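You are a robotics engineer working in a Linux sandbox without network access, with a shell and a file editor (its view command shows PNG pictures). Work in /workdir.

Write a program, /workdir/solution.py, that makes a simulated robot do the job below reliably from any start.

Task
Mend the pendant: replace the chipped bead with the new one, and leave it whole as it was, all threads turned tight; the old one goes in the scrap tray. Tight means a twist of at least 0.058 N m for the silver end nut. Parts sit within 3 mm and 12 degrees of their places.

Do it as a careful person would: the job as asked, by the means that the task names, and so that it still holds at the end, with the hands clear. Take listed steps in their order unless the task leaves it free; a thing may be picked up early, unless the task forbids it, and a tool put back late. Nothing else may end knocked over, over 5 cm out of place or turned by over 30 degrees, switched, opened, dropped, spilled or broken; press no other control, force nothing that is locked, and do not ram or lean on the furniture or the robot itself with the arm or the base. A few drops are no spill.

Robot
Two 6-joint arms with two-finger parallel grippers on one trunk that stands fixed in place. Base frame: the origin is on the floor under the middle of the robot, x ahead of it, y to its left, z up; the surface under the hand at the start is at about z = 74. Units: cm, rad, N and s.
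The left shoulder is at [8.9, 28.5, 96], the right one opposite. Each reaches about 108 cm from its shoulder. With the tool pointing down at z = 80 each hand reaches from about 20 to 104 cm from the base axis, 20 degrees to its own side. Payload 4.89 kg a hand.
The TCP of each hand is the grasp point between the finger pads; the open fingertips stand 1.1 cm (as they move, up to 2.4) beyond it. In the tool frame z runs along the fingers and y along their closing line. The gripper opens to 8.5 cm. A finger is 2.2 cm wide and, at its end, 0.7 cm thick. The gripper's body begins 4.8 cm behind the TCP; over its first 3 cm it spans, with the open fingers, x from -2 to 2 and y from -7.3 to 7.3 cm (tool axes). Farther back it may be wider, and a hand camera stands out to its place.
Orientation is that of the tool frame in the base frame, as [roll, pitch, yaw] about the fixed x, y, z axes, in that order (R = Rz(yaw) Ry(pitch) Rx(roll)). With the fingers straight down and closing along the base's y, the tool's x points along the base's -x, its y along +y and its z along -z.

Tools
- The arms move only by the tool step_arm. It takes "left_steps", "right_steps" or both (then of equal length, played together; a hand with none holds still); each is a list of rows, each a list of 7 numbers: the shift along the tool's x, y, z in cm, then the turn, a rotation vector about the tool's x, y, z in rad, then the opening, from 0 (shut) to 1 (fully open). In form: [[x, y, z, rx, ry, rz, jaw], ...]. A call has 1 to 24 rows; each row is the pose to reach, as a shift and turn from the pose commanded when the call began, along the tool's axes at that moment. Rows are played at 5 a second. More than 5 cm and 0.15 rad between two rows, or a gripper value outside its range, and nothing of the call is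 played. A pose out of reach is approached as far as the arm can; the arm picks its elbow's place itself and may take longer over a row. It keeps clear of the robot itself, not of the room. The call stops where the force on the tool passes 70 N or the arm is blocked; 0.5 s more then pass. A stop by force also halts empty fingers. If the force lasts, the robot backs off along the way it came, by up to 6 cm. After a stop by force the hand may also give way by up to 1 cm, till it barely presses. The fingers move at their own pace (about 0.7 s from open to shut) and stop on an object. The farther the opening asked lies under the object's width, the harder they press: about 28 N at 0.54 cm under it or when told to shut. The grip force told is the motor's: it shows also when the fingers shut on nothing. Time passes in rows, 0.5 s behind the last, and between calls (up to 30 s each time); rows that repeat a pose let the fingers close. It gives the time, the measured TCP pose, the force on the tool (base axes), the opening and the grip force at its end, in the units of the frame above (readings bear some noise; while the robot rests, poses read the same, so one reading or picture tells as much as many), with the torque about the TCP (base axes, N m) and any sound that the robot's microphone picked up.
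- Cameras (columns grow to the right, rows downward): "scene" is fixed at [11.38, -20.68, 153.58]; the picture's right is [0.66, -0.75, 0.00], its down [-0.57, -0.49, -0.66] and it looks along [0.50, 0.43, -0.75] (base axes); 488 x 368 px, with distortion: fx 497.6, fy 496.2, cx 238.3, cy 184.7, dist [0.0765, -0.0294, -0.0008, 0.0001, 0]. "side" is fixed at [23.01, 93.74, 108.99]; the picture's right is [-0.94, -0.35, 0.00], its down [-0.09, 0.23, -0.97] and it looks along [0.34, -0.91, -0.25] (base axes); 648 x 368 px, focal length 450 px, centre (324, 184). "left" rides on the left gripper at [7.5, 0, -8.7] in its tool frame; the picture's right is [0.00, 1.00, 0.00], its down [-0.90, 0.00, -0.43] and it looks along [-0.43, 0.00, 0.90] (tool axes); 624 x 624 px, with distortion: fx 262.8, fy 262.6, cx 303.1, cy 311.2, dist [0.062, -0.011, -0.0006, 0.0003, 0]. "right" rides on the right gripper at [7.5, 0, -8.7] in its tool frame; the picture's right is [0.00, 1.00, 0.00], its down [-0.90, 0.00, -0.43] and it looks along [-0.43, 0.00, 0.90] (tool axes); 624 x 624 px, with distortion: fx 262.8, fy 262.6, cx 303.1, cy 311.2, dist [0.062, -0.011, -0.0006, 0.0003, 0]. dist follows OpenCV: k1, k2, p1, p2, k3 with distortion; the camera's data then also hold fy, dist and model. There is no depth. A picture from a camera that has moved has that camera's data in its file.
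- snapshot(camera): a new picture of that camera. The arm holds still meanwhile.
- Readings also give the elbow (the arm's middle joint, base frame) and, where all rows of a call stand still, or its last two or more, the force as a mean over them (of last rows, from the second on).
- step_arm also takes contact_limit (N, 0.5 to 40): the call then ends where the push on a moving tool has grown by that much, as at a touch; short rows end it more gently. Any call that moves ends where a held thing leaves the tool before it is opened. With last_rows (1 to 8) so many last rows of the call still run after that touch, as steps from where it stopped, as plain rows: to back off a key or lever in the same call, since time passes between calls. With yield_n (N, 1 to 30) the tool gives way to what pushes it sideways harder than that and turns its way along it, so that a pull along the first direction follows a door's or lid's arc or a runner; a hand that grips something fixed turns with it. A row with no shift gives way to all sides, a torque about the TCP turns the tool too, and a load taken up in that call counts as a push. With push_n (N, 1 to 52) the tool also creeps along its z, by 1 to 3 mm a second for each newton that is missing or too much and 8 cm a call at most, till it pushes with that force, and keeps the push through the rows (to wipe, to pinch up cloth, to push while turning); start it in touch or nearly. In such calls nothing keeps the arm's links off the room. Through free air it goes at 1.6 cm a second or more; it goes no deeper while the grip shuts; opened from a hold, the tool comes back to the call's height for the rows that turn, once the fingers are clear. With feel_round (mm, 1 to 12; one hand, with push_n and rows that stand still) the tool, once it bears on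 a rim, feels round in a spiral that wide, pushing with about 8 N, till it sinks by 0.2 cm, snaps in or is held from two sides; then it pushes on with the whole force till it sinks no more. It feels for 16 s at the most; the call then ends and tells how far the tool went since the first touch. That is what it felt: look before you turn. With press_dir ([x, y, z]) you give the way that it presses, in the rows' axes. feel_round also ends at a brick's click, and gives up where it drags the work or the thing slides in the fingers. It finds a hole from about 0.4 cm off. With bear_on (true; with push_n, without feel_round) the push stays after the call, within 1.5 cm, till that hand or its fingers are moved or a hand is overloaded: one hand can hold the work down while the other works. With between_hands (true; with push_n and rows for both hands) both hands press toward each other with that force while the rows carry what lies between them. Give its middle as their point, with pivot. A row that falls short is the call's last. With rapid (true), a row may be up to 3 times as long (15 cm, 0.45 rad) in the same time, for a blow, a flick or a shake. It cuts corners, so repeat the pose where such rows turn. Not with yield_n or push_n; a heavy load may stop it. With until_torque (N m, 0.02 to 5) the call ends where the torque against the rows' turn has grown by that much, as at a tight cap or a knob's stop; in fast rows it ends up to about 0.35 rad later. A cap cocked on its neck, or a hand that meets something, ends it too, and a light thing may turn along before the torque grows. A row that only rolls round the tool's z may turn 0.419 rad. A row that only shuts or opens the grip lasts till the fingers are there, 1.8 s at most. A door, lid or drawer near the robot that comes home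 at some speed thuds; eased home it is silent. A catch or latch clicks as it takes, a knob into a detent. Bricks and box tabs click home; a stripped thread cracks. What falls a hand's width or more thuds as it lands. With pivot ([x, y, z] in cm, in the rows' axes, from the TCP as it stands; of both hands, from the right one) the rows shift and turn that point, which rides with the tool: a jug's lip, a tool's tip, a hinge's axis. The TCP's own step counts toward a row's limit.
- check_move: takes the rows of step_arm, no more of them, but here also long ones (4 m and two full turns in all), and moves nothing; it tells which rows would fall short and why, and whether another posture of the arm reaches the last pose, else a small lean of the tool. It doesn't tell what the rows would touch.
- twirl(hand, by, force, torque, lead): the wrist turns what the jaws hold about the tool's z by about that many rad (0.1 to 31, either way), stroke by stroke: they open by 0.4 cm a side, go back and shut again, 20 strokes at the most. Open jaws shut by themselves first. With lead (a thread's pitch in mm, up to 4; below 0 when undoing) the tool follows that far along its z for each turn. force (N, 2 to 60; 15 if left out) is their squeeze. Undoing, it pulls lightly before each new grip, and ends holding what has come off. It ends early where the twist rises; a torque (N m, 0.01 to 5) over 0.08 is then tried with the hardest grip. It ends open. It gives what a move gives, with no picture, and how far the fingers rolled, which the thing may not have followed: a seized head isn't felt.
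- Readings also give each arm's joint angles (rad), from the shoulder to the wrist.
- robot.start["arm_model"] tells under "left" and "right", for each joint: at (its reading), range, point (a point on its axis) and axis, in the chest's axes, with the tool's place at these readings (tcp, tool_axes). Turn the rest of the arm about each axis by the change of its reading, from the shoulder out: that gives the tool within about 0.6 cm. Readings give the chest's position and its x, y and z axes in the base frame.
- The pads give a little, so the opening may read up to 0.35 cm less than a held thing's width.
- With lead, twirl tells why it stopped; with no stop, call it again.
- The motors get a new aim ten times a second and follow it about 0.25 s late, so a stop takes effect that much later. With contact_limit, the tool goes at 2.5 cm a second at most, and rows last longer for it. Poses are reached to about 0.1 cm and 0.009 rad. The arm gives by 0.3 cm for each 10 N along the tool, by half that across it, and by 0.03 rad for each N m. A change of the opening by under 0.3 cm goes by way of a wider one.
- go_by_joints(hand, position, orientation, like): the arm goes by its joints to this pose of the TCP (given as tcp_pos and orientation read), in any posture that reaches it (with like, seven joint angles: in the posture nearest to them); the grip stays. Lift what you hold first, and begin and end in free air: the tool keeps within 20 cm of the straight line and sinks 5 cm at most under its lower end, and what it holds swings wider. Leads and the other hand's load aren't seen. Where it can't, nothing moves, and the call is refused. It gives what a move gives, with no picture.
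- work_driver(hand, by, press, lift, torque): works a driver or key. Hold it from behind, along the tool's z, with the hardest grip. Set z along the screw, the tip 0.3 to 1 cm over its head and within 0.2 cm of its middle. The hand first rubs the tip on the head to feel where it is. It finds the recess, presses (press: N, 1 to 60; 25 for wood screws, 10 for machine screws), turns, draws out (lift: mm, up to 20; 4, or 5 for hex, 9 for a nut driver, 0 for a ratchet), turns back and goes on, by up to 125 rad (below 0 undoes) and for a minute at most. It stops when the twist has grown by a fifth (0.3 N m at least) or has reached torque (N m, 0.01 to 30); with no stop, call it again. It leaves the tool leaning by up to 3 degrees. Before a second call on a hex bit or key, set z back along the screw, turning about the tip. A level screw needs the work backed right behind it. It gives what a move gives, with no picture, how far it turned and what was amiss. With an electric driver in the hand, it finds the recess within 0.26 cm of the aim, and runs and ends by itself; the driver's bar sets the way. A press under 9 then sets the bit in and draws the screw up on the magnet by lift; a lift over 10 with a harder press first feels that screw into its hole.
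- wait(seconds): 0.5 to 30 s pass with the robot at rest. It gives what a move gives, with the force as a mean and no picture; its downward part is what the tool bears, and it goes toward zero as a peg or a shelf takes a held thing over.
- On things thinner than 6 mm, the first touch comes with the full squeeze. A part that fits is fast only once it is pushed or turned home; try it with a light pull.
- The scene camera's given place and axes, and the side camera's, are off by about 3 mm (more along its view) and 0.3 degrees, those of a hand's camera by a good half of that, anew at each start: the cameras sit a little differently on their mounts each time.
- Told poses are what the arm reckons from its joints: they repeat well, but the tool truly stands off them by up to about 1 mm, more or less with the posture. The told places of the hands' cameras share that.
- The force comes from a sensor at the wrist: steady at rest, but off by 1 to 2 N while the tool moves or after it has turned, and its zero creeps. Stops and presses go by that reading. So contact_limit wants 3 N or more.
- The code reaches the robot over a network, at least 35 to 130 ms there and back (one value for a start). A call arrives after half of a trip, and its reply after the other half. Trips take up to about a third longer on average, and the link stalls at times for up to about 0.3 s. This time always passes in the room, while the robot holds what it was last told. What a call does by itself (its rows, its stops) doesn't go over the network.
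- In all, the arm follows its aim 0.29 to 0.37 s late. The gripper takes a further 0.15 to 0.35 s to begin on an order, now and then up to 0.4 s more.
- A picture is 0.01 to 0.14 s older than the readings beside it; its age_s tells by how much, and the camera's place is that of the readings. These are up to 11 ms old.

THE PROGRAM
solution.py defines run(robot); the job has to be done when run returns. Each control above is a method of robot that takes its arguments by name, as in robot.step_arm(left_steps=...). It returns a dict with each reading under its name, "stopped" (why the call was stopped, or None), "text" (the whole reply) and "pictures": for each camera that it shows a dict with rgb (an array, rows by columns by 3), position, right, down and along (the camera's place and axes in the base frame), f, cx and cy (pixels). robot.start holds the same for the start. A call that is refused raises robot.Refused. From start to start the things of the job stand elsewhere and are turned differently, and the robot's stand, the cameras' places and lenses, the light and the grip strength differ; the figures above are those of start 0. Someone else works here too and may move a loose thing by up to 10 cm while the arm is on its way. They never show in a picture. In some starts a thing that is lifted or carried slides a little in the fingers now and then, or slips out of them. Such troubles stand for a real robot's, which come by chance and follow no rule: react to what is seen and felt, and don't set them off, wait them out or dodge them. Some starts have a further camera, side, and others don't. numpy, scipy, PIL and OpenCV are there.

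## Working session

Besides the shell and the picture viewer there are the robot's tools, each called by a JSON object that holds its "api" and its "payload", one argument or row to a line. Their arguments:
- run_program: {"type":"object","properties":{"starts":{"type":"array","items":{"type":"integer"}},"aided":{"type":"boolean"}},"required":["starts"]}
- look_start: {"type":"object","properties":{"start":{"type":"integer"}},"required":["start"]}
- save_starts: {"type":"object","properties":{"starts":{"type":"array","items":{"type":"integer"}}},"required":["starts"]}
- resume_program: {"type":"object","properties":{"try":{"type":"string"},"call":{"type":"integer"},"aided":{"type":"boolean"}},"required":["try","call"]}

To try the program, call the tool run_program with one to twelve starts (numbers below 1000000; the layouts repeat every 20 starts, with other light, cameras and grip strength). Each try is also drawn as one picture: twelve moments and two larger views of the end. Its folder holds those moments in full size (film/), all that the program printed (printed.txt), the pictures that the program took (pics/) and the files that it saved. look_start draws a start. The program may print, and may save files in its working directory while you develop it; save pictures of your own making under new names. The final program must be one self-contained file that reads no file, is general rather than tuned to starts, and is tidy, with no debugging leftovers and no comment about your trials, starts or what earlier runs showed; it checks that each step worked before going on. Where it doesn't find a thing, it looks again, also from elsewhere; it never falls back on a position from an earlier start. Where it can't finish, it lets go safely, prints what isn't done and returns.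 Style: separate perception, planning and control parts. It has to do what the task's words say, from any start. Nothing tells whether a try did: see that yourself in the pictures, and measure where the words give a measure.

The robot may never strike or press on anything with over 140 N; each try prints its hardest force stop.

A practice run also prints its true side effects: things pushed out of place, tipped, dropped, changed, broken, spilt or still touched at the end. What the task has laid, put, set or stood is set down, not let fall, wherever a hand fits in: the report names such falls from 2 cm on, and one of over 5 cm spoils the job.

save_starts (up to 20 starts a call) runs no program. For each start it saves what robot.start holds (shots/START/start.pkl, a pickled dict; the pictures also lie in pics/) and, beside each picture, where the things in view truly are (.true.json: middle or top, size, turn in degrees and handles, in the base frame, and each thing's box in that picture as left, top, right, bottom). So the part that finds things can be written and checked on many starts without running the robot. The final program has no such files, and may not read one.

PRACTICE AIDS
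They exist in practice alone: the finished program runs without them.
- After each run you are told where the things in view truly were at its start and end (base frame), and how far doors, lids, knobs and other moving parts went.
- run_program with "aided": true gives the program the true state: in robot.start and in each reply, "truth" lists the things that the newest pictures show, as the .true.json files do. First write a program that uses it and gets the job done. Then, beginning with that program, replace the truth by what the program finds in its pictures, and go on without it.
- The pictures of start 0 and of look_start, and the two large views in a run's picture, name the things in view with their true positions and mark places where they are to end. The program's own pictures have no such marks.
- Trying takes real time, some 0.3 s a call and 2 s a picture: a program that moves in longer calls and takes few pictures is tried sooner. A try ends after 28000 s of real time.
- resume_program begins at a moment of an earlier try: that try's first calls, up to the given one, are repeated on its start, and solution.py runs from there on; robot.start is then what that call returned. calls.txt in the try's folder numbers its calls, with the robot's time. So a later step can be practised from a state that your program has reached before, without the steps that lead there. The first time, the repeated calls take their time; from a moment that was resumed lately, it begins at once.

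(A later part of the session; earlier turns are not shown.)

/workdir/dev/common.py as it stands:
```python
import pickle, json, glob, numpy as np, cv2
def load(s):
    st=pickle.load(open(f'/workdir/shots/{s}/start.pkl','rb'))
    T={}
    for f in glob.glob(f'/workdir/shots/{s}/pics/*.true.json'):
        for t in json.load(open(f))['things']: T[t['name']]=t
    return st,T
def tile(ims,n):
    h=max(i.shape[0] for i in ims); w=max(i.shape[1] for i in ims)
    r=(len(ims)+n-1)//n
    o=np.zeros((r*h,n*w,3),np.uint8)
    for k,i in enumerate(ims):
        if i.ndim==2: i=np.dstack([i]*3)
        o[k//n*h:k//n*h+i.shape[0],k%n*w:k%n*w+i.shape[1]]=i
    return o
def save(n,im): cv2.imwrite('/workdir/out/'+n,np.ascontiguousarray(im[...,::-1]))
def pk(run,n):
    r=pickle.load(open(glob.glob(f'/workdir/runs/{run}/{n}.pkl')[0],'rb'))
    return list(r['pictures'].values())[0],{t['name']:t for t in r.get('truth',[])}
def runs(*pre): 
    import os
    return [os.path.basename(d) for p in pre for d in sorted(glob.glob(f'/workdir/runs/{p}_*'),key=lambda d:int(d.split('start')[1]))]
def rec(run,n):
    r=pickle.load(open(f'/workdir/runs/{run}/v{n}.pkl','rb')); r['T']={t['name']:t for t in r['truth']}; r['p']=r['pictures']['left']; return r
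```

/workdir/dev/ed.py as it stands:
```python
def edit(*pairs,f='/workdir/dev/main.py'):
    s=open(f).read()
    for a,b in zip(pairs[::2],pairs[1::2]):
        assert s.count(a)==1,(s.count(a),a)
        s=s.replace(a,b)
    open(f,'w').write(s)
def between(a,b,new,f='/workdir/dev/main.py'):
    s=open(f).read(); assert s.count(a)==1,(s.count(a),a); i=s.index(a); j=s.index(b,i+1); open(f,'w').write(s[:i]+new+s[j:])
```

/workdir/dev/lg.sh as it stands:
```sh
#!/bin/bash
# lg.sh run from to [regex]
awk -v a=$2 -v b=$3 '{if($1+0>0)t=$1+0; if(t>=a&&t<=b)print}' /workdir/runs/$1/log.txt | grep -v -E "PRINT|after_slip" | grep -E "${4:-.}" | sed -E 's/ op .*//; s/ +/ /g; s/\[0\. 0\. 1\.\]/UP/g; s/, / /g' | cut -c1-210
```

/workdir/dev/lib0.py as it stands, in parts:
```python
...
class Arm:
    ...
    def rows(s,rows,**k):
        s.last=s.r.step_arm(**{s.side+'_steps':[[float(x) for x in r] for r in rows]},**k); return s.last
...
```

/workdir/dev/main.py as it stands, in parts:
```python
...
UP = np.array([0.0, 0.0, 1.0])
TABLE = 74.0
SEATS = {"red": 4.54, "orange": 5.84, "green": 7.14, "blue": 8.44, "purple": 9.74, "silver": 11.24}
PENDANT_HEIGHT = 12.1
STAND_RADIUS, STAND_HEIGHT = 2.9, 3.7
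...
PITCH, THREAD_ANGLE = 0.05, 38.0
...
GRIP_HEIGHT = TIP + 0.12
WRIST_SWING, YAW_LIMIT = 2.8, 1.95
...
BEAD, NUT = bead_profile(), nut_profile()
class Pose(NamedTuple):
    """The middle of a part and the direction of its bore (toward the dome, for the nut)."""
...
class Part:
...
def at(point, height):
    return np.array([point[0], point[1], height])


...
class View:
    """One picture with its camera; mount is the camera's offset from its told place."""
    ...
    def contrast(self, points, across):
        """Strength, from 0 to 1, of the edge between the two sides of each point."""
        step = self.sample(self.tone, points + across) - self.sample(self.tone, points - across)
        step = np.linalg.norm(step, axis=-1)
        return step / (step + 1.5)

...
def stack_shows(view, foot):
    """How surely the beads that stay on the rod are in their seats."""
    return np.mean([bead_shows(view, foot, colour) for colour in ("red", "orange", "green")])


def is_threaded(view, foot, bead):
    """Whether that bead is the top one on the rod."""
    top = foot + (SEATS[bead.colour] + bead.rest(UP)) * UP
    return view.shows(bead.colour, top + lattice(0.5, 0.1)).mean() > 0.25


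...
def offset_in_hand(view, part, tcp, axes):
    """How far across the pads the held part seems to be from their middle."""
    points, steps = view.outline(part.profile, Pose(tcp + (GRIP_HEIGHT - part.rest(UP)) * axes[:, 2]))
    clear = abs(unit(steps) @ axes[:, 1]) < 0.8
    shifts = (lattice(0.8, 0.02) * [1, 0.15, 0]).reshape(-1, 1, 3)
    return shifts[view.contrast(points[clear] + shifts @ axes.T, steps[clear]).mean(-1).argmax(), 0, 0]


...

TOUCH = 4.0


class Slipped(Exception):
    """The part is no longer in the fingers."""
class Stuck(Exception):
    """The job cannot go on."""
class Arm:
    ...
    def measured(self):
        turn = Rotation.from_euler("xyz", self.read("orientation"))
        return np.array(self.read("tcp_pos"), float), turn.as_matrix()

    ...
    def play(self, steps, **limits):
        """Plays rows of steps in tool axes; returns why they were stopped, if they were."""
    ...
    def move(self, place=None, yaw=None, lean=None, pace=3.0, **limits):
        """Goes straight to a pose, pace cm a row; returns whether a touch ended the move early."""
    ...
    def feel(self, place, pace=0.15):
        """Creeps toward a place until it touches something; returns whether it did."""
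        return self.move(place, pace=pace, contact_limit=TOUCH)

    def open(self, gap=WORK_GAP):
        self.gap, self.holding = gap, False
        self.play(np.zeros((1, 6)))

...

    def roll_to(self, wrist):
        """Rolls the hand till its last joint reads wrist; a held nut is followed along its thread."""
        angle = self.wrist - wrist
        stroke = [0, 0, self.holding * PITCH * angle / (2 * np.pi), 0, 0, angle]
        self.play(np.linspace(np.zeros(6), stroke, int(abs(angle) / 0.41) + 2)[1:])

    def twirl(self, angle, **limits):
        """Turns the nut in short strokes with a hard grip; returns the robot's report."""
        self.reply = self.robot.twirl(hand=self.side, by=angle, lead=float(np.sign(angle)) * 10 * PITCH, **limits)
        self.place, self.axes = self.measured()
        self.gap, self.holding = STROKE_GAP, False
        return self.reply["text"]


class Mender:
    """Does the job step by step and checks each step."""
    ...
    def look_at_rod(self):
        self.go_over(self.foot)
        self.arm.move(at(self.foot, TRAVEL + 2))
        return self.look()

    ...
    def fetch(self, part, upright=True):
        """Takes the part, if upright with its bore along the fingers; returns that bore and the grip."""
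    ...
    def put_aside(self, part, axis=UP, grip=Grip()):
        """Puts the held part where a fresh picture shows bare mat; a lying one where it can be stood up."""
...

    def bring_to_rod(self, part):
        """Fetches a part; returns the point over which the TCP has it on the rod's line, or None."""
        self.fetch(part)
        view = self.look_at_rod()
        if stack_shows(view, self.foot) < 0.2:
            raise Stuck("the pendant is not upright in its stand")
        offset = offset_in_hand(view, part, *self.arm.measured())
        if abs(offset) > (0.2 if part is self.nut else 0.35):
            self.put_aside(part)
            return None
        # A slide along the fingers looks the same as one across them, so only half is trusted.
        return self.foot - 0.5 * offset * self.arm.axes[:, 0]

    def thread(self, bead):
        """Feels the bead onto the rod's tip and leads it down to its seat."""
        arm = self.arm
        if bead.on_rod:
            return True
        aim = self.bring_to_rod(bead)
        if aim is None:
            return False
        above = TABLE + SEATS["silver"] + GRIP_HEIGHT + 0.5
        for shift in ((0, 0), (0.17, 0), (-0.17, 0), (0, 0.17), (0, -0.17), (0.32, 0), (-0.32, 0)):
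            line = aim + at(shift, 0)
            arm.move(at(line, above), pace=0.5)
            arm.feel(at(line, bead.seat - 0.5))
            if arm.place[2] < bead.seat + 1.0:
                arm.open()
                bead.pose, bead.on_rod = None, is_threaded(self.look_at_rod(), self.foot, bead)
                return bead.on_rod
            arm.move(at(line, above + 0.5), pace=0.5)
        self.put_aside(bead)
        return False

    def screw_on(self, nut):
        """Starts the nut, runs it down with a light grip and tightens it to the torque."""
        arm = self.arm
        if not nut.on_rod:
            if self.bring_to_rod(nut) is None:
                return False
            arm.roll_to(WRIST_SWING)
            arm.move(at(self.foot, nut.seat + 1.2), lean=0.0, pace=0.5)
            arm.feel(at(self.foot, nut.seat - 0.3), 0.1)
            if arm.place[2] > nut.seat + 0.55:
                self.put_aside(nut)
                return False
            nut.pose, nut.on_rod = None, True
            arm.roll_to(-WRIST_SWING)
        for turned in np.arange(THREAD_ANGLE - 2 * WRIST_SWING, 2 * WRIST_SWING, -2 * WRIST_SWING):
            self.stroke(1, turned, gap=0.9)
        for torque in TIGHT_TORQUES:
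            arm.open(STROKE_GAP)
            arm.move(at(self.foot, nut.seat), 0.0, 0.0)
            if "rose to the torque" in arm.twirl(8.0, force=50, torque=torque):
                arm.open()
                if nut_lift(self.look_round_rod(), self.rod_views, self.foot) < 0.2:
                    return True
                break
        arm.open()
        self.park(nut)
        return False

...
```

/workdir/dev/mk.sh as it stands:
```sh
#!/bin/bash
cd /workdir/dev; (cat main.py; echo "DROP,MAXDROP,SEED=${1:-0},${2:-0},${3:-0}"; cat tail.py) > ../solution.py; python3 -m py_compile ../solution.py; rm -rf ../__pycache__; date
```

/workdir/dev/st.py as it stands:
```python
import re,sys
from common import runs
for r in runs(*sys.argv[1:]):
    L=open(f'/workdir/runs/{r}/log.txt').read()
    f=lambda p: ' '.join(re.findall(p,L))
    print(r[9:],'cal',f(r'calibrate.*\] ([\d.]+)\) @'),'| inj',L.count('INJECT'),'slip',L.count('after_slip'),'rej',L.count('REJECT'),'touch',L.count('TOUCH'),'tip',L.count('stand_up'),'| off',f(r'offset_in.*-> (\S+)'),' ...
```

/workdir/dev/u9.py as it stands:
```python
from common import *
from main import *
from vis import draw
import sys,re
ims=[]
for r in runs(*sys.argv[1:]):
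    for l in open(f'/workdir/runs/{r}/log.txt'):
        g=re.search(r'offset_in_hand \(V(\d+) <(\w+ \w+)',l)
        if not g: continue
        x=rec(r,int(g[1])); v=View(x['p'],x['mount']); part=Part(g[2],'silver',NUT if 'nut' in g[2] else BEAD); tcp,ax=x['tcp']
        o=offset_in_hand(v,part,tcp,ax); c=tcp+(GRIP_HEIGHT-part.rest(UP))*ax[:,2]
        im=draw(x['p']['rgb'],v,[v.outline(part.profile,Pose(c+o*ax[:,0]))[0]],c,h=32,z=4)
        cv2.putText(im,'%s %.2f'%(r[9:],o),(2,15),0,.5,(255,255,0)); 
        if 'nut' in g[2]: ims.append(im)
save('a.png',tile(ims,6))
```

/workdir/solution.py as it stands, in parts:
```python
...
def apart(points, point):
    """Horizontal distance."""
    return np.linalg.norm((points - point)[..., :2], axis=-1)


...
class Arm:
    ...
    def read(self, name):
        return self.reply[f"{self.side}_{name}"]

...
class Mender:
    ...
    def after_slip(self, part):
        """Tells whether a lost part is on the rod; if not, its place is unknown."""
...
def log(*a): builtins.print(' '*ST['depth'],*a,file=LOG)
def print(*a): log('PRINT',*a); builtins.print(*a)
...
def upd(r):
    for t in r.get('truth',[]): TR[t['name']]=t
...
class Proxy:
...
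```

View /workdir/out/a.png

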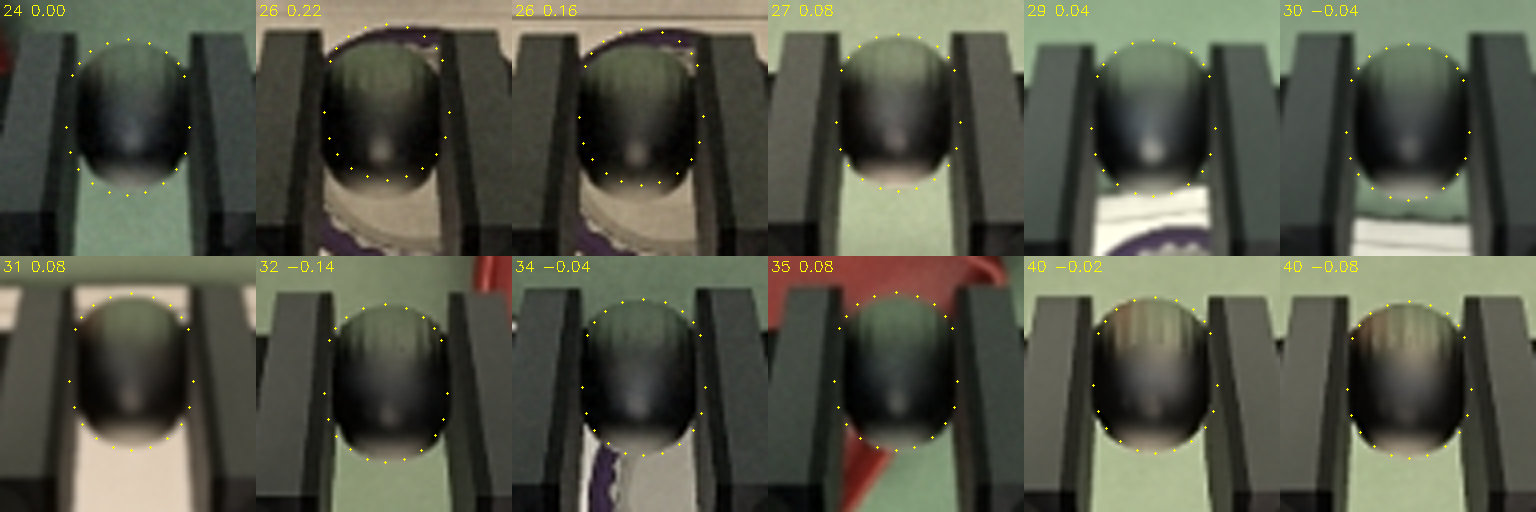

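```bash
cd /workdir/dev && cat > e7.py <<'E'
from ed import *
edit('''    return shifts[view.contrast(points[clear] + shifts @ axes.T, steps[clear]).mean(-1).argmax(), 0, 0]
''','''    score, offsets = view.contrast(points[clear] + shifts @ axes.T, steps[clear]).mean(-1), shifts[:, 0, 0]
    return offsets[np.argmax(score - 0.2 * abs(offsets))]
''',
'TOUCH = 4.0\n','''TOUCH = 4.0
ROD_SEARCH = ((0, 0), (0.15, 0), (-0.15, 0), (0.08, 0.13), (-0.08, 0.13), (0.08, -0.13), (-0.08, -0.13),
              (0.3, 0), (-0.3, 0))
''')
between('    def roll_to(','    def twirl(','''    def roll_to(self, wrist, pivot=np.zeros(3)):
        """Rolls the hand about pivot till its last joint reads wrist; a held nut is followed along its thread."""
        angle = self.wrist - wrist
        stroke = [0, 0, self.holding * PITCH * angle / (2 * np.pi), 0, 0, angle]
        steps = np.linspace(np.zeros(6), stroke, int(abs(angle) / 0.41) + 2)[1:]
        steps[:, :3] += pivot - Rotation.from_rotvec(steps[:, 3:]).apply(pivot)
        self.play(steps)

''')
between('    def bring_to_rod(','''        for turned in np.arange(THREAD_ANGLE - 2''','''    def bring_to_rod(self, part):
        """Fetches a part; returns the point over which the TCP seems to have it on the rod's line."""
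        self.fetch(part)
        view = self.look_at_rod()
        if stack_shows(view, self.foot) < 0.2:
            raise Stuck("the pendant is not upright in its stand")
        offset = offset_in_hand(view, part, *self.arm.measured())
        # A slide along the fingers looks the same as one across them, so only half is trusted.
        return self.foot - np.clip(0.5 * offset, -0.2, 0.2) * self.arm.axes[:, 0]

    def feel_onto_rod(self, part, aim, slack):
        """Dabs round aim till the part sinks to within slack of its seat; else puts it aside for a new grip."""
        arm = self.arm
        tip = TABLE + ROD_HEIGHT + GRIP_HEIGHT
        arm.move(at(aim, tip + 1.2), lean=0.0, pace=0.5)
        for shift in ROD_SEARCH:
            line = aim + at(shift, 0)
            arm.move(at(line, arm.place[2]))
            arm.feel(at(line, part.seat - 0.4), 0.12)
            if arm.place[2] < part.seat + slack:
                return True
            arm.move(at(line, max(tip, arm.place[2]) + 0.6), pace=0.5)
        self.put_aside(part)
        return False

    def thread(self, bead):
        if not bead.on_rod and self.feel_onto_rod(bead, self.bring_to_rod(bead), slack=1.0):
            self.arm.open()
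            bead.pose, bead.on_rod = None, is_threaded(self.look_at_rod(), self.foot, bead)
        return bead.on_rod

    def screw_on(self, nut):
        """Starts the nut, runs it down with a light grip and tightens it to the torque."""
        arm = self.arm
        if not nut.on_rod:
            aim = self.bring_to_rod(nut)
            arm.roll_to(WRIST_SWING)
            aim = self.foot + Rotation.from_rotvec(arm.yaw * UP).apply(aim - self.foot)
            if not self.feel_onto_rod(nut, aim, slack=0.43):
                return False
            nut.pose, nut.on_rod = None, True
            arm.roll_to(-WRIST_SWING, at(self.foot - arm.place, 0) @ arm.axes)
''')
edit('PENDANT_HEIGHT = 12.1','ROD_HEIGHT, PENDANT_HEIGHT = 11.1, 12.1')
E
python3 e7.py; python3 u9.py 020 >/dev/null; python3 - <<'E'
import sys; sys.path.insert(0,'/workdir/dev')
from common import *
from main import *
for n in (34,58):
    x=rec('020_start26',n); print(offset_in_hand(View(x['p'],x['mount']),Part('','silver',NUT),*x['tcp']))
E
cat > x21.py <<'E'

_g=Mender.grasp; RNG=np.random.default_rng(int(time.time()*1e6)%99999)
def _grasp(self,part,grip):
    if not (grip.lean or grip.offset):
        d=self.arm.axes[:,0]*RNG.choice([-1,1])*RNG.uniform(.15,.38)+UP*RNG.choice([0,0,0,.25]); log('SHIFT',d); part.pose=Pose(part.pose.centre+d,part.pose.axis)
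    return _g(self,part,grip)
Mender.grasp=_grasp
E
./mk.sh 0 0 1; cat x21.py >> ../solution.py
```

```text
0.18000000000000083
0.1600000000000008
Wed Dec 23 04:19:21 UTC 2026
```

{"api": "run_program", "payload": {
  "starts": [36,38,39,43,41],
  "aided": true
}}

```text
start 36: the program ran to its end; ended at 561 s after 306 calls; force stops 0; side effects: none; picture: runs/021_start36/film.png
truly, at the start (base frame, cm): red bead middle [41.0, 11.0, 78.5], turned -90.0 degrees; orange bead middle [41.0, 11.0, 79.8], turned -90.0 degrees; green bead middle [41.0, 11.0, 81.1], turned -90.0 degrees; new bead middle [48.7, 25.5, 74.6], turned 76.0 degrees; purple bead middle [41.0, 11.0, 83.7], turned -90.0 degrees; silver end nut middle [41.0, 11.0, 85.2], turned -90.0 degrees; chipped bead middle [41.0, 11.0, 82.4], turned -90.0 degrees; barp scrap top [40.0, -8.0, 74.4], turned -90.0 degrees; scrap tray middle [40.0, -8.0, 75.1], turned -90.0 degrees; leaflet middle [69.9, 13.8, 87.3], turned -78.0 degrees; pendant bar middle [41.0, 11.0, 80.5], turned -90.0 degrees; silver wire spool middle [82.0, -20.0, 75.3], turned 90.0 degrees; bead board middle [40.0, 28.0, 75.0], turned -90.0 degrees
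truly, at the end (base frame, cm): red bead middle [41.0, 11.0, 78.5], turned -92.0 degrees; orange bead middle [41.0, 11.0, 79.8], turned -92.0 degrees; green bead middle [41.0, 11.0, 81.1], turned -93.0 degrees; new bead middle [41.0, 11.0, 82.4], turned 69.0 degrees; purple bead middle [41.0, 11.0, 83.7], turned -92.0 degrees; silver end nut middle [41.0, 11.0, 85.2], turned 61.0 degrees; chipped bead middle [39.8, -8.0, 75.0], turned -87.0 degrees; barp scrap top [40.0, -8.0, 74.4], turned -90.0 degrees; scrap tray middle [40.0, -8.0, 75.1], turned -90.0 degrees; pendant bar middle [41.0, 11.0, 80.5], turned -90.0 degrees; leaflet middle [69.9, 13.8, 87.3], turned -78.0 degrees
The pendant is mended and the chipped bead is in the scrap tray.

start 38: the program ran to its end; ended at 467 s after 245 calls; force stops 0; side effects: none; picture: runs/021_start38/film.png
truly, at the start (base frame, cm): red bead middle [46.0, 11.0, 78.5], turned -90.0 degrees; orange bead middle [46.0, 11.0, 79.8], turned -90.0 degrees; green bead middle [46.0, 11.0, 81.1], turned -90.0 degrees; new bead middle [55.4, 15.2, 74.6], turned -56.0 degrees; purple bead middle [46.0, 11.0, 83.7], turned -90.0 degrees; silver end nut middle [46.0, 11.0, 85.2], turned -90.0 degrees; chipped bead middle [46.0, 11.0, 82.4], turned -90.0 degrees; barp scrap top [45.0, -8.0, 74.4], turned -90.0 degrees; bead board middle [45.0, 28.0, 75.0], turned -90.0 degrees; leaflet middle [75.3, 11.1, 87.3], turned -102.0 degrees; scrap tray middle [45.0, -8.0, 75.1], turned -90.0 degrees; silver wire spool middle [87.0, -20.0, 75.3], turned 90.0 degrees
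truly, at the end (base frame, cm): red bead middle [46.0, 11.0, 78.5], turned -90.0 degrees; orange bead middle [46.0, 11.0, 79.8], turned -90.0 degrees; green bead middle [46.0, 11.0, 81.1], turned -90.0 degrees; new bead middle [46.0, 11.0, 82.4], turned -47.0 degrees; purple bead middle [46.0, 11.0, 83.7], turned -91.0 degrees; silver end nut middle [46.0, 11.0, 85.2], turned 51.0 degrees; chipped bead middle [44.9, -8.1, 75.0], turned -87.0 degrees; barp scrap top [45.0, -8.0, 74.4], turned -90.0 degrees; scrap tray middle [45.0, -8.0, 75.1], turned -90.0 degrees; pendant bar middle [46.0, 11.0, 80.5], turned -90.0 degrees; leaflet middle [75.3, 11.1, 87.3], turned -102.0 degrees
The pendant is mended and the chipped bead is in the scrap tray.

start 39: the program ran to its end; ended at 470 s after 253 calls; force stops 0; side effects: none; picture: runs/021_start39/film.png
truly, at the start (base frame, cm): red bead middle [46.0, 11.0, 78.5], turned -90.0 degrees; orange bead middle [46.0, 11.0, 79.8], turned -90.0 degrees; green bead middle [46.0, 11.0, 81.1], turned -90.0 degrees; new bead middle [50.6, 2.2, 74.6], turned 47.0 degrees; purple bead middle [46.0, 11.0, 83.7], turned -90.0 degrees; silver end nut middle [46.0, 11.0, 85.2], turned -90.0 degrees; chipped bead middle [46.0, 11.0, 82.4], turned -90.0 degrees; barp scrap top [45.0, -8.0, 74.4], turned -90.0 degrees; leaflet middle [67.0, 0.0, 87.3], turned -98.0 degrees; bead board middle [45.0, 28.0, 75.0], turned -90.0 degrees; scrap tray middle [45.0, -8.0, 75.1], turned -90.0 degrees; red carnelian stone middle [48.0, 62.0, 74.8], turned -90.0 degrees; purple amethyst stone middle [40.0, 62.0, 74.7], turned -90.0 degrees
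truly, at the end (base frame, cm): red bead middle [46.0, 11.0, 78.5], turned -89.0 degrees; orange bead middle [46.0, 11.0, 79.8], turned -89.0 degrees; green bead middle [46.0, 11.0, 81.1], turned -90.0 degrees; new bead middle [46.0, 11.0, 82.4], turned 45.0 degrees; purple bead middle [46.0, 11.0, 83.7], turned -89.0 degrees; silver end nut middle [46.0, 11.0, 85.2], turned 54.0 degrees; chipped bead middle [45.0, -8.2, 75.0], turned -88.0 degrees; barp scrap top [45.0, -8.0, 74.4], turned -90.0 degrees; scrap tray middle [45.0, -8.0, 75.1], turned -90.0 degrees; leaflet middle [67.0, 0.0, 87.3], turned -98.0 degrees; pendant bar middle [46.0, 11.0, 80.5], turned -90.0 degrees
The pendant is mended and the chipped bead is in the scrap tray.

start 43: the program ran to its end; ended at 597 s after 328 calls; force stops 0; side effects: none; picture: runs/021_start43/film.png
truly, at the start (base frame, cm): red bead middle [51.0, 11.0, 78.5], turned -90.0 degrees; orange bead middle [51.0, 11.0, 79.8], turned -90.0 degrees; green bead middle [51.0, 11.0, 81.1], turned -90.0 degrees; new bead middle [59.0, 35.1, 74.6], turned 110.0 degrees; purple bead middle [51.0, 11.0, 83.7], turned -90.0 degrees; silver end nut middle [51.0, 11.0, 85.2], turned -90.0 degrees; chipped bead middle [51.0, 11.0, 82.4], turned -90.0 degrees; barp scrap top [50.0, -8.0, 74.4], turned -90.0 degrees; leaflet middle [70.4, -2.4, 87.3], turned -103.0 degrees; scrap tray middle [50.0, -8.0, 75.1], turned -90.0 degrees; ring mandrel middle [90.0, 50.0, 82.6], turned -90.0 degrees; bead board middle [50.0, 28.0, 75.0], turned -90.0 degrees; red carnelian stone middle [53.0, 62.0, 74.8], turned -90.0 degrees; pendant bar middle [51.0, 11.0, 80.5], turned -90.0 degrees; silver wire spool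 middle [92.0, -20.0, 75.3], turned 90.0 degrees; teal turquoise stone middle [59.0, 68.0, 74.7], turned -90.0 degrees
truly, at the end (base frame, cm): red bead middle [51.0, 11.0, 78.5], turned -92.0 degrees; orange bead middle [51.0, 11.0, 79.8], turned -92.0 degrees; green bead middle [51.0, 11.0, 81.1], turned -92.0 degrees; new bead middle [51.0, 11.0, 82.4], turned 104.0 degrees; purple bead middle [51.0, 11.0, 83.7], turned -109.0 degrees; silver end nut middle [51.0, 11.0, 85.2], turned 109.0 degrees; chipped bead middle [50.0, -8.0, 75.0], turned -96.0 degrees; barp scrap top [50.0, -8.0, 74.4], turned -90.0 degrees; scrap tray middle [50.0, -8.0, 75.1], turned -90.0 degrees; leaflet middle [70.4, -2.4, 87.3], turned -103.0 degrees; pendant bar middle [51.0, 11.0, 80.5], turned -92.0 degrees
The end nut is not in the fingers; looking for it.
The chipped bead is not in the fingers; looking for it.
The pendant is mended and the chipped bead is in the scrap tray.

start 41: the program ran to its end; ended at 539 s after 298 calls; force stops 0; side effects: none; picture: runs/021_start41/film.png
truly, at the start (base frame, cm): red bead middle [51.0, 11.0, 78.5], turned -90.0 degrees; orange bead middle [51.0, 11.0, 79.8], turned -90.0 degrees; green bead middle [51.0, 11.0, 81.1], turned -90.0 degrees; new bead middle [53.4, 5.3, 74.6], turned 126.0 degrees; purple bead middle [51.0, 11.0, 83.7], turned -90.0 degrees; silver end nut middle [51.0, 11.0, 85.2], turned -90.0 degrees; chipped bead middle [51.0, 11.0, 82.4], turned -90.0 degrees; barp scrap top [50.0, -8.0, 74.4], turned -90.0 degrees; scrap tray middle [50.0, -8.0, 75.1], turned -90.0 degrees; bead board middle [50.0, 28.0, 75.0], turned -90.0 degrees; leaflet middle [74.6, 22.3, 87.3],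 turned -108.0 degrees; red carnelian stone middle [53.0, 62.0, 74.8], turned -90.0 degrees; purple amethyst stone middle [45.0, 62.0, 74.7], turned -90.0 degrees
truly, at the end (base frame, cm): red bead middle [51.0, 11.0, 78.5], turned -90.0 degrees; orange bead middle [51.0, 11.0, 79.8], turned -90.0 degrees; green bead middle [51.0, 11.0, 81.1], turned -90.0 degrees; new bead middle [51.0, 11.0, 82.4], turned 34.0 degrees; purple bead middle [51.0, 11.0, 83.7], turned -74.0 degrees; silver end nut middle [51.0, 11.0, 85.2], turned 49.0 degrees; chipped bead middle [49.9, -7.9, 75.0], turned -71.0 degrees; barp scrap top [50.0, -8.0, 74.4], turned -90.0 degrees; scrap tray middle [50.0, -8.0, 75.1], turned -90.0 degrees; pendant bar middle [51.0, 11.0, 80.5], turned -90.0 degrees; leaflet middle [74.6, 22.3, 87.3], turned -108.0 degrees
The purple bead is not in the fingers; looking for it.
The pendant is mended and the chipped bead is in the scrap tray.
```

```bash
cd /workdir/dev; cp main.py main_v3.py; python3 st.py 021; for s in 36 38 39 41 43; do grep -h SHIFT ../runs/021_start$s/log.txt | sed -E 's/ *SHIFT//; s/ +/ /g' | tr -d '\n'; echo; done; grep -h -E "TOUCH|NOTE" ../runs/021*/log.txt | grep -v "left the tool" | cut -c1-150
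```

```text
36 cal 0.03 | inj 0 slip 0 rej 0 touch 0 tip 0 | off 0.32 0.26 -0.28 -0.24 | tw 4.084 lift -0.02 | rod 87.52 84.28 85.67 87.75 87.78 87.79 87.79 87.79 87.42 87.39 87.44 87.58 87.2
38 cal 0.06 | inj 0 slip 0 rej 0 touch 0 tip 0 | off -0.12 0.18 -0.12 | tw 4.328 lift 0.06 | rod 84.32 85.62 87.15
39 cal 0.04 | inj 0 slip 0 rej 0 touch 0 tip 0 | off -0.06 0.34 0.18 | tw 4.346 lift -0.02 | rod 87.87 87.87 84.61 87.6 85.65 87.18
41 cal 0.01 | inj 0 slip 1 rej 0 touch 0 tip 0 | off 0.02 0.34 0.22 | tw 4.381 lift 0.02 | rod 87.83 87.83 84.57 85.53 87.18
43 cal 0.06 | inj 0 slip 2 rej 1 touch 0 tip 0 | off -0.46 -0.30 0.22 | tw 4.119 lift 0.02 | rod 84.14 85.65 87.55 87.54 87.55 87.16
 [ 0.34 -0. -0. ] [ 0.25 0. -0. ] [-0.37 0. 0.25] [-0.3 -0. 0. ]
 [-0.19 0.04 -0. ] [ 0.19 -0. 0. ] [-0.17 -0. -0. ]
 [-0.37 0. 0.25] [ 0.25 -0. 0. ] [ 0.26 -0. -0. ]
 [-0.23 -0. 0.25] [ 0.23 0. -0. ] [ 0.17 0. -0. ]
 [-0.07 -0.18 0. ] [-0.25 -0. 0. ] [-0.28 -0.12 0. ] [0.31 0. 0. ]
```

```bash
cd /workdir/dev && python3 - <<'E'
from ed import *
between('    def after_slip(','    # ---- taking and putting','''    def after_slip(self, part):
        """Finds out whether a lost part is on the rod: a bead by sight, the nut by pinching for it."""
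        arm, part.pose = self.arm, None
        arm.open()
        view = self.look_at_rod()
        if part is self.nut:
            arm.feel(at(self.foot, part.seat + 0.3), 0.3)
            arm.open(0.9)
            part.on_rod = arm.read("opening") > 1.2
            arm.open()
        else:
            part.on_rod = is_threaded(view, self.foot, part)

''')
E
cat > x22.py <<'E'

_sa=Proxy.step_arm
def step_arm(s,**k):
    M=ST['M']; A=M.arm; rows=k.get('left_steps')
    if rows and not A.holding: s.z=None
    elif rows and ST['drops']<4:
        if s.z is None: s.z=(s.rng.choice([0.,s.rng.uniform(.2,1.2),s.rng.uniform(1,4)]),s.rng.uniform(88,91)) if s.rng.random()<.5 else (-1,0)
        P=A.place+np.r_[[[0,0,0]],np.array(rows)[:,:3]]@A.axes.T; d=apart(P,M.foot)
        e=d-s.z[0] if s.z[0] else (P[:,2]-s.z[1] if d.max()<.4 else d)
        if e[0]*e[-1]<0:
            f=e[0]/(e[0]-e[-1]); n=max(1,int(len(rows)*f)); R=[list(np.array(rows[-1][:6])*f*(i+1)/n)+[0.] for i in range(n)]
            ST['drops']+=1; s.z=(-1,0); log('INJECT drop at',P[0]+f*(P[-1]-P[0])-M.foot)
            s.r.step_arm(left_steps=R); s.r.step_arm(left_steps=[[0]*6+[.3]]); r=s.r.step_arm(left_steps=[[0]*7]); r['stopped']='left the tool'; upd(r); return r
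    return _sa(s,**k)
Proxy.step_arm=step_arm; Proxy.z=None
E
./mk.sh 0 0 1; cat x22.py >> ../solution.py
```

```text
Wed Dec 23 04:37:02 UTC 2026
```

{"api": "run_program", "payload": {
  "starts": [44,46,48,51,53,42,40],
  "aided": true
}}

```text
start 44: the program ran to its end; ended at 920 s after 510 calls; force stops 0; side effects: barp chipped was dropped, not set down; picture: runs/022_start44/film.png
truly, at the start (base frame, cm): red bead middle [46.0, 1.0, 78.5], turned -90.0 degrees; orange bead middle [46.0, 1.0, 79.8], turned -90.0 degrees; green bead middle [46.0, 1.0, 81.1], turned -90.0 degrees; new bead middle [51.8, 11.3, 74.6], turned 2.0 degrees; purple bead middle [46.0, 1.0, 83.7], turned -90.0 degrees; silver end nut middle [46.0, 1.0, 85.2], turned -90.0 degrees; chipped bead middle [46.0, 1.0, 82.4], turned -90.0 degrees; barp scrap top [51.4, -7.3, 74.4], turned 17.0 degrees; ring mandrel middle [85.0, 40.0, 82.6], turned -90.0 degrees; leaflet middle [76.2, 0.2, 87.3], turned -110.0 degrees; bead board middle [45.0, 18.0, 75.0], turned -90.0 degrees; scrap tray middle [51.4, -7.3, 75.1], turned 17.0 degrees; pendant bar middle [46.0, 1.0, 80.5], turned -90.0 degrees; red carnelian stone middle [48.0, 52.0, 74.8], turned -90.0 degrees; teal turquoise stone middle [54.0, 58.0, 74.7], turned -90.0 degrees
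truly, at the end (base frame, cm): red bead middle [46.0, 1.0, 78.5], turned -91.0 degrees; orange bead middle [46.0, 1.0, 79.8], turned -92.0 degrees; green bead middle [46.0, 1.0, 81.1], turned -92.0 degrees; new bead middle [46.0, 1.0, 82.4], turned -3.0 degrees; purple bead middle [46.0, 1.0, 83.7], turned -39.0 degrees; silver end nut middle [46.0, 1.0, 85.2], turned 72.0 degrees; chipped bead middle [48.1, -8.7, 75.0], turned 86.0 degrees; barp scrap top [51.4, -7.3, 74.4], turned 17.0 degrees; scrap tray middle [51.4, -7.3, 75.1], turned 17.0 degrees; leaflet middle [76.2, 0.2, 87.3], turned -110.0 degrees; bead board middle [45.0, 18.0, 75.0], turned -90.0 degrees
The end nut is not in the fingers; looking for it.
The purple bead is not in the fingers; looking for it.
The purple bead is not in the fingers; looking for it.
The chipped bead is not in the fingers; looking for it.
The chipped bead fell into the scrap tray and stays there.
The new bead is not in the fingers; looking for it.
The end nut is not in the fingers; looking for it.
The pendant is mended and the chipped bead is in the scrap tray.

start 46: the program ran to its end; ended at 446 s after 239 calls; force stops 0; side effects: none; picture: runs/022_start46/film.png
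truly, at the start (base frame, cm): red bead middle [51.0, 21.0, 78.5], turned -90.0 degrees; orange bead middle [51.0, 21.0, 79.8], turned -90.0 degrees; green bead middle [51.0, 21.0, 81.1], turned -90.0 degrees; new bead middle [51.8, 13.0, 74.6], turned 119.0 degrees; purple bead middle [51.0, 21.0, 83.7], turned -90.0 degrees; silver end nut middle [51.0, 21.0, 85.2], turned -90.0 degrees; chipped bead middle [51.0, 21.0, 82.4], turned -90.0 degrees; barp scrap top [50.0, 2.0, 74.4], turned -90.0 degrees; leaflet middle [66.9, 31.9, 87.3], turned -90.0 degrees; bead board middle [50.0, 38.0, 75.0], turned -90.0 degrees; scrap tray middle [50.0, 2.0, 75.1], turned -90.0 degrees; red carnelian stone middle [53.0, 72.0, 74.8], turned -90.0 degrees
truly, at the end (base frame, cm): red bead middle [51.0, 21.0, 78.5], turned -90.0 degrees; orange bead middle [51.0, 21.0, 79.8], turned -90.0 degrees; green bead middle [51.0, 21.0, 81.1], turned -90.0 degrees; new bead middle [51.0, 21.0, 82.4], turned 164.0 degrees; purple bead middle [51.0, 20.9, 83.7], turned -96.0 degrees; silver end nut middle [51.0, 21.0, 85.2], turned 49.0 degrees; chipped bead middle [49.9, 1.9, 75.0], turned -87.0 degrees; barp scrap top [50.0, 2.0, 74.4], turned -90.0 degrees; scrap tray middle [50.0, 2.0, 75.1], turned -90.0 degrees; pendant bar middle [51.0, 21.0, 80.5], turned -90.0 degrees; leaflet middle [66.9, 31.9, 87.3], turned -90.0 degrees
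The new bead is not in the fingers; looking for it.
The purple bead is not in the fingers; looking for it.
The pendant is mended and the chipped bead is in the scrap tray.

start 48: the program ran to its end; ended at 515 s after 285 calls; force stops 0; side effects: none; picture: runs/022_start48/film.png
truly, at the start (base frame, cm): red bead middle [41.0, 6.0, 78.5], turned -90.0 degrees; orange bead middle [41.0, 6.0, 79.8], turned -90.0 degrees; green bead middle [41.0, 6.0, 81.1], turned -90.0 degrees; new bead middle [40.4, -2.1, 74.6], turned 19.0 degrees; purple bead middle [41.0, 6.0, 83.7], turned -90.0 degrees; silver end nut middle [41.0, 6.0, 85.2], turned -90.0 degrees; chipped bead middle [41.0, 6.0, 82.4], turned -90.0 degrees; barp scrap top [40.0, -13.0, 74.4], turned -90.0 degrees; leaflet middle [63.8, -2.5, 87.3], turned -90.0 degrees; scrap tray middle [40.0, -13.0, 75.1], turned -90.0 degrees; ring mandrel middle [80.0, 45.0, 82.6], turned -90.0 degrees; pendant bar middle [41.0, 6.0, 80.5], turned -90.0 degrees; bead board middle [40.0, 23.0, 75.0], turned -90.0 degrees; silver wire spool middle [82.0, -25.0, 75.3], turned 90.0 degrees
truly, at the end (base frame, cm): red bead middle [41.0, 6.0, 78.5], turned -89.0 degrees; orange bead middle [41.0, 6.0, 79.8], turned -89.0 degrees; green bead middle [41.0, 6.0, 81.1], turned -90.0 degrees; new bead middle [41.0, 6.0, 82.4], turned -39.0 degrees; purple bead middle [41.0, 6.0, 83.7], turned -88.0 degrees; silver end nut middle [41.0, 6.0, 85.2], turned 49.0 degrees; chipped bead middle [39.9, -12.9, 75.0], turned -88.0 degrees; barp scrap top [40.0, -13.0, 74.4], turned -90.0 degrees; scrap tray middle [40.0, -13.0, 75.1], turned -90.0 degrees; pendant bar middle [41.0, 6.0, 80.5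], turned -90.0 degrees; leaflet middle [63.8, -2.5, 87.3], turned -90.0 degrees
The purple bead is not in the fingers; looking for it.
The pendant is mended and the chipped bead is in the scrap tray.

start 51: the program ran to its end; ended at 1001 s after 651 calls; force stops 0; side effects: none; picture: runs/022_start51/film.png
truly, at the start (base frame, cm): red bead middle [46.0, 11.0, 78.5], turned -90.0 degrees; orange bead middle [46.0, 11.0, 79.8], turned -90.0 degrees; green bead middle [46.0, 11.0, 81.1], turned -90.0 degrees; new bead middle [50.6, 28.5, 74.6], turned 158.0 degrees; purple bead middle [46.0, 11.0, 83.7], turned -90.0 degrees; silver end nut middle [46.0, 11.0, 85.2], turned -90.0 degrees; chipped bead middle [46.0, 11.0, 82.4], turned -90.0 degrees; barp scrap top [45.4, 1.1, 74.4], turned -19.0 degrees; leaflet middle [63.1, 6.5, 87.3], turned -90.0 degrees; scrap tray middle [45.4, 1.1, 75.1], turned -19.0 degrees; pendant bar middle [46.0, 11.0, 80.5], turned -90.0 degrees; bead board middle [45.0, 28.0, 75.0], turned -90.0 degrees; ring mandrel middle [85.0, 50.0, 82.6], turned -90.0 degrees; red carnelian stone middle [48.0, 62.0, 74.8], turned -90.0 degrees; purple amethyst stone middle [40.0, 62.0, 74.7], turned -90.0 degrees
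truly, at the end (base frame, cm): red bead middle [46.0, 11.0, 78.5], turned -91.0 degrees; orange bead middle [46.0, 11.0, 79.8], turned -91.0 degrees; green bead middle [46.0, 11.0, 81.1], turned -91.0 degrees; new bead middle [46.0, 10.9, 82.4], turned -3.0 degrees; purple bead middle [46.0, 11.0, 83.7], turned -77.0 degrees; silver end nut middle [46.0, 11.0, 85.2], turned -45.0 degrees; chipped bead middle [45.4, 1.1, 75.0], turned -16.0 degrees; barp scrap top [45.4, 1.1, 74.4], turned -19.0 degrees; pendant bar middle [46.0, 11.0, 80.5], turned -91.0 degrees; leaflet middle [63.1, 6.5, 87.3], turned -90.0 degrees; scrap tray middle [45.4, 1.1, 75.1], turned -19.0 degrees; bead board middle [45.0, 28.0, 75.0], turned -90.0 degrees
The end nut is not in the fingers; looking for it.
The new bead is not in the fingers; looking for it.
The new bead is not in the fingers; looking for it.
The end nut is not in the fingers; looking for it.
The pendant is mended and the chipped bead is in the scrap tray.

start 53: the program ran to its end; ended at 805 s after 460 calls; force stops 0; side effects: none; picture: runs/022_start53/film.png
truly, at the start (base frame, cm): red bead middle [46.0, 6.0, 78.5], turned -90.0 degrees; orange bead middle [46.0, 6.0, 79.8], turned -90.0 degrees; green bead middle [46.0, 6.0, 81.1], turned -90.0 degrees; new bead middle [35.9, 27.3, 74.6], turned 31.0 degrees; purple bead middle [46.0, 6.0, 83.7], turned -90.0 degrees; silver end nut middle [46.0, 6.0, 85.2], turned -90.0 degrees; chipped bead middle [46.0, 6.0, 82.4], turned -90.0 degrees; barp scrap top [45.0, -13.0, 74.4], turned -90.0 degrees; leaflet middle [66.9, 8.5, 87.3], turned -103.0 degrees; bead board middle [45.0, 23.0, 75.0], turned -90.0 degrees; pendant bar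 middle [46.0, 6.0, 80.5], turned -90.0 degrees; ring mandrel middle [85.0, 45.0, 82.6], turned -90.0 degrees; scrap tray middle [45.0, -13.0, 75.1], turned -90.0 degrees; red carnelian stone middle [48.0, 57.0, 74.8], turned -90.0 degrees
truly, at the end (base frame, cm): red bead middle [46.0, 6.0, 78.5], turned -90.0 degrees; orange bead middle [46.0, 6.0, 79.8], turned -90.0 degrees; green bead middle [46.0, 6.0, 81.1], turned -90.0 degrees; new bead middle [46.0, 6.0, 82.4], turned 29.0 degrees; purple bead middle [46.0, 6.0, 83.7], turned -3.0 degrees; silver end nut middle [46.0, 6.0, 85.2], turned 69.0 degrees; chipped bead middle [45.0, -13.4, 75.3], turned -89.0 degrees; barp scrap top [45.0, -13.3, 74.4], turned -90.0 degrees; scrap tray middle [45.0, -13.3, 75.1], turned -90.0 degrees; pendant bar middle [46.0, 6.0, 80.5], turned -90.0 degrees; leaflet middle [66.9, 8.5, 87.3], turned -103.0 degrees
The end nut is not in the fingers; looking for it.
The purple bead is not in the fingers; looking for it.
The purple bead is not in the fingers; looking for it.
The chipped bead is not in the fingers; looking for it.
The purple bead is not in the fingers; looking for it.
The pendant is mended and the chipped bead is in the scrap tray.

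start 42: the program ran to its end; ended at 498 s after 307 calls; force stops 0; side effects: none; picture: runs/022_start42/film.png
truly, at the start (base frame, cm): red bead middle [41.0, 21.0, 78.5], turned -90.0 degrees; orange bead middle [41.0, 21.0, 79.8], turned -90.0 degrees; green bead middle [41.0, 21.0, 81.1], turned -90.0 degrees; new bead middle [48.2, 16.9, 74.6], turned 81.0 degrees; purple bead middle [41.0, 21.0, 83.7], turned -90.0 degrees; silver end nut middle [41.0, 21.0, 85.2], turned -90.0 degrees; chipped bead middle [41.0, 21.0, 82.4], turned -90.0 degrees; barp scrap top [40.0, 2.0, 74.4], turned -90.0 degrees; leaflet middle [62.8, 16.1, 87.3], turned -91.0 degrees; scrap tray middle [40.0, 2.0, 75.1], turned -90.0 degrees; bead board middle [40.0, 38.0, 75.0], turned -90.0 degrees; silver wire spool middle [82.0, -10.0, 75.3], turned 90.0 degrees
truly, at the end (base frame, cm): red bead middle [41.0, 21.0, 78.5], turned -89.0 degrees; orange bead middle [41.0, 21.0, 79.8], turned -88.0 degrees; green bead middle [41.0, 21.0, 81.1], turned -88.0 degrees; new bead middle [41.0, 21.0, 82.4], turned 82.0 degrees; purple bead middle [21.1, 20.9, 74.6], turned -129.0 degrees; silver end nut middle [31.1, 22.9, 74.8], turned -69.0 degrees; chipped bead middle [40.0, 2.0, 75.0], turned -143.0 degrees; barp scrap top [40.0, 2.0, 74.4], turned -90.0 degrees; scrap tray middle [40.0, 2.0, 75.1], turned -90.0 degrees; pendant bar middle [41.0, 21.0, 80.5], turned -89.0 degrees; leaflet middle [62.8, 16.1, 87.3], turned -91.0 degrees
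The purple bead is not in the fingers; looking for it.
The chipped bead is not in the fingers; looking for it.
The new bead is not in the fingers; looking for it.
The purple bead is not in the fingers; looking for it.
Stopped: the purple bead is nowhere to be seen. Not done: thread the purple bead; screw the end nut on tight; see that the chipped bead is still in the tray.

start 40: the program ran to its end; ended at 779 s after 465 calls; force stops 0; side effects: none; picture: runs/022_start40/film.png
truly, at the start (base frame, cm): red bead middle [51.0, 16.0, 78.5], turned -90.0 degrees; orange bead middle [51.0, 16.0, 79.8], turned -90.0 degrees; green bead middle [51.0, 16.0, 81.1], turned -90.0 degrees; new bead middle [53.3, 46.3, 74.6], turned -14.0 degrees; purple bead middle [51.0, 16.0, 83.7], turned -90.0 degrees; silver end nut middle [51.0, 16.0, 85.2], turned -90.0 degrees; chipped bead middle [51.0, 16.0, 82.4], turned -90.0 degrees; barp scrap top [47.2, 7.1, 74.4], turned -38.0 degrees; red carnelian stone middle [53.0, 67.0, 74.8], turned -90.0 degrees; teal turquoise stone middle [59.0, 73.0, 74.7], turned -90.0 degrees; scrap tray middle [47.2, 7.1, 75.1], turned -38.0 degrees; bead board middle [50.0, 33.0, 75.0], turned -90.0 degrees; purple amethyst stone middle [45.0, 67.0, 74.7], turned -90.0 degrees; ring mandrel middle [90.0, 55.0, 82.6], turned -90.0 degrees; pendant bar middle [51.0, 16.0, 80.5], turned -90.0 degrees
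truly, at the end (base frame, cm): red bead middle [51.0, 16.0, 78.5], turned -90.0 degrees; orange bead middle [51.0, 16.0, 79.8], turned -91.0 degrees; green bead middle [51.0, 16.0, 81.1], turned -91.0 degrees; new bead middle [51.0, 16.0, 82.4], turned -17.0 degrees; purple bead middle [51.0, 16.0, 83.7], turned -17.0 degrees; silver end nut middle [51.0, 16.0, 85.2], turned 157.0 degrees; chipped bead middle [47.1, 7.0, 75.0], turned -53.0 degrees; barp scrap top [47.2, 7.1, 74.4], turned -38.0 degrees; pendant bar middle [51.0, 16.0, 80.5], turned -90.0 degrees; scrap tray middle [47.2, 7.1, 75.1], turned -38.0 degrees; bead board middle [50.0, 33.0, 75.0], turned -90.0 degrees; leaflet middle [82.4, 20.9, 87.3], turned -94.0 degrees
The end nut is not in the fingers; looking for it.
The purple bead is not in the fingers; looking for it.
The purple bead is not in the fingers; looking for it.
The purple bead is not in the fingers; looking for it.
The pendant is mended and the chipped bead is in the scrap tray.
```

```bash
cd /workdir/dev; cp main.py main_v4.py; echo == 44; ./lg.sh 022_start44 0 900 "chipped|REJECT|TOUCH" | head -14 | cut -c1-190; echo == 42; ./lg.sh 022_start42 400 900 "purple|REJECT|TOUCH" | tail -7| cut -c1-190; echo == 53;  ./lg.sh 022_start53 0 900 "(grasp|put_down).*chipped|TOUCH" | cut -c1-190; python3 st.py 022
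```

```text
== 44
 373 take_off ( <chipped bead ([46.0 1.0 87.7] 0 -87.0)>) -> None @ [46.01 0.99 89.5]
 379 scrap ( <chipped bead ([48.1 -8.7 75.0] 180 86.0)>) -> EXC Slipped() @ [47.76 -1.77 89.54]
 400 likely_places ( <chipped bead ([48.1 -8.7 75.0] 180 86.0)> (V23 V24 V25 V26)) -> ([47.99 -8.78 75.8 ] [51.99 11.22 74.8 ]) @ [50.05 -7.32 103.93]
 414 fit_part ((V27 V28) <chipped bead ([48.1 -8.7 75.0] 180 86.0)> [47.99 -8.78 75.8 ]) -> (0.38 ([48.16 -8.7 75.05] UP)) @ [48.02 -8.75 81.6]
 REJECT
 429 fit_part ((V29 V30) <chipped bead ([48.1 -8.7 75.0] 180 86.0)> [51.99 11.22 74.8 ]) -> (0.56 ([51.84 11.25 74.65] UP)) @ [52.0 11.25 80.66]
 REJECT
 449 likely_places ( <chipped bead ([48.1 -8.7 75.0] 180 86.0)> (V31 V32 V33 V34)) -> ([47.99 -8.78 75.8 ] [51.99 11.22 74.8 ]) @ [50.09 -7.26 104.03]
 463 fit_part ((V35 V36) <chipped bead ([48.1 -8.7 75.0] 180 86.0)> [47.99 -8.78 75.8 ]) -> (0.37 ([48.14 -8.7 75.05] UP)) @ [47.98 -8.75 81.63]
 REJECT
 478 fit_part ((V37 V38) <chipped bead ([48.1 -8.7 75.0] 180 86.0)> [51.99 11.22 74.8 ]) -> (0.56 ([51.81 11.27 74.65] UP)) @ [52.0 11.18 80.63]
 REJECT
 482 is_in_tray ( <chipped bead ([48.1 -8.7 75.0] 180 86.0)>) -> True @ [51.19 -7.3 89.53]
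 482 scrap ( <chipped bead ([48.1 -8.7 75.0] 180 86.0)>) -> True @ [51.19 -7.3 89.53]
== 42
 445 likely_places ( <purple bead ([21.1 20.9 74.6] 0 -129.0)> (V42 V43 V44 V45)) -> ([40.17 1.71 75.8 ]) @ [45.26 12.86 103.97]
 459 fit_part ((V46 V47) <purple bead ([21.1 20.9 74.6] 0 -129.0)> [40.17 1.71 75.8 ]) -> (0.14 ([39.97 1.81 74.65] UP)) @ [40.2 1.69 81.57]
 REJECT
 479 likely_places ( <purple bead ([21.1 20.9 74.6] 0 -129.0)> (V48 V49 V50 V51)) -> ([40.17 1.96 75.8 ]) @ [45.25 12.87 103.97]
 494 fit_part ((V52 V53) <purple bead ([21.1 20.9 74.6] 0 -129.0)> [40.17 1.96 75.8 ]) -> (0.14 ([40. 1.76 74.65] UP)) @ [40.2 1.94 81.61]
 REJECT
 494 thread ( <purple bead ([21.1 20.9 74.6] 0 -129.0)>) -> EXC Stuck('the purple bead is nowhere to be seen') @ [40.2 1.94 81.61]
== 53
 TOUCH 199.3 [36.09 8.03 78.06] [0.0 -0.6 1.1]
 381 grasp ( <chipped bead ([44.3 -6.9 74.9] 90 3.0)> (1.57 0 0.50)) -> True @ [44.28 -6.43 76.53]
 399 put_down ( <chipped bead ([45.0 -13.4 75.3] 90 -89.0)> [ 44.93 -13.2 74.4 ] [0. 1. 0.] (0.00 0 0.50)) -> True @ [45.46 -13.23 80.91]
40 cal 0.05 | inj 4 slip 4 rej 0 touch 0 tip 2 | off 0.00 0.02 -0.02 | tw 3.508 lift 0.02 | rod 84.37 87.58 87.58 87.19
42 cal 0.09 | inj 4 slip 4 rej 2 touch 0 tip 0 | off 0.00 | tw  lift  | rod 88.7
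44 cal 0.04 | inj 4 slip 6 rej 5 touch 0 tip 1 | off 0.02 0.00 -0.10 | tw 4.014 lift 0.02 | rod 88.11 85.59 87.14
46 cal 0.02 | inj 2 slip 2 rej 0 touch 0 tip 0 | off 0.12 | tw 3.718 lift -0.02 | rod 87.02
48 cal 0.01 | inj 1 slip 1 rej 0 touch 0 tip 0 | off 0.02 -0.10 -0.08 | tw 4.067 lift 0.02 | rod 84.32 85.66 87.17
51 cal 0.01 | inj 3 slip 4 rej 0 touch 0 tip 3 | off 0.02 0.10 0.04 | tw 4.311 lift -0.02 | rod 84.34 85.66 87.21
53 cal 0.03 | inj 4 slip 5 rej 1 touch 1 tip 1 | off 0.10 0.10 0.18 | tw 4.084 lift -0.02 | rod 84.31 85.61 87.31
```

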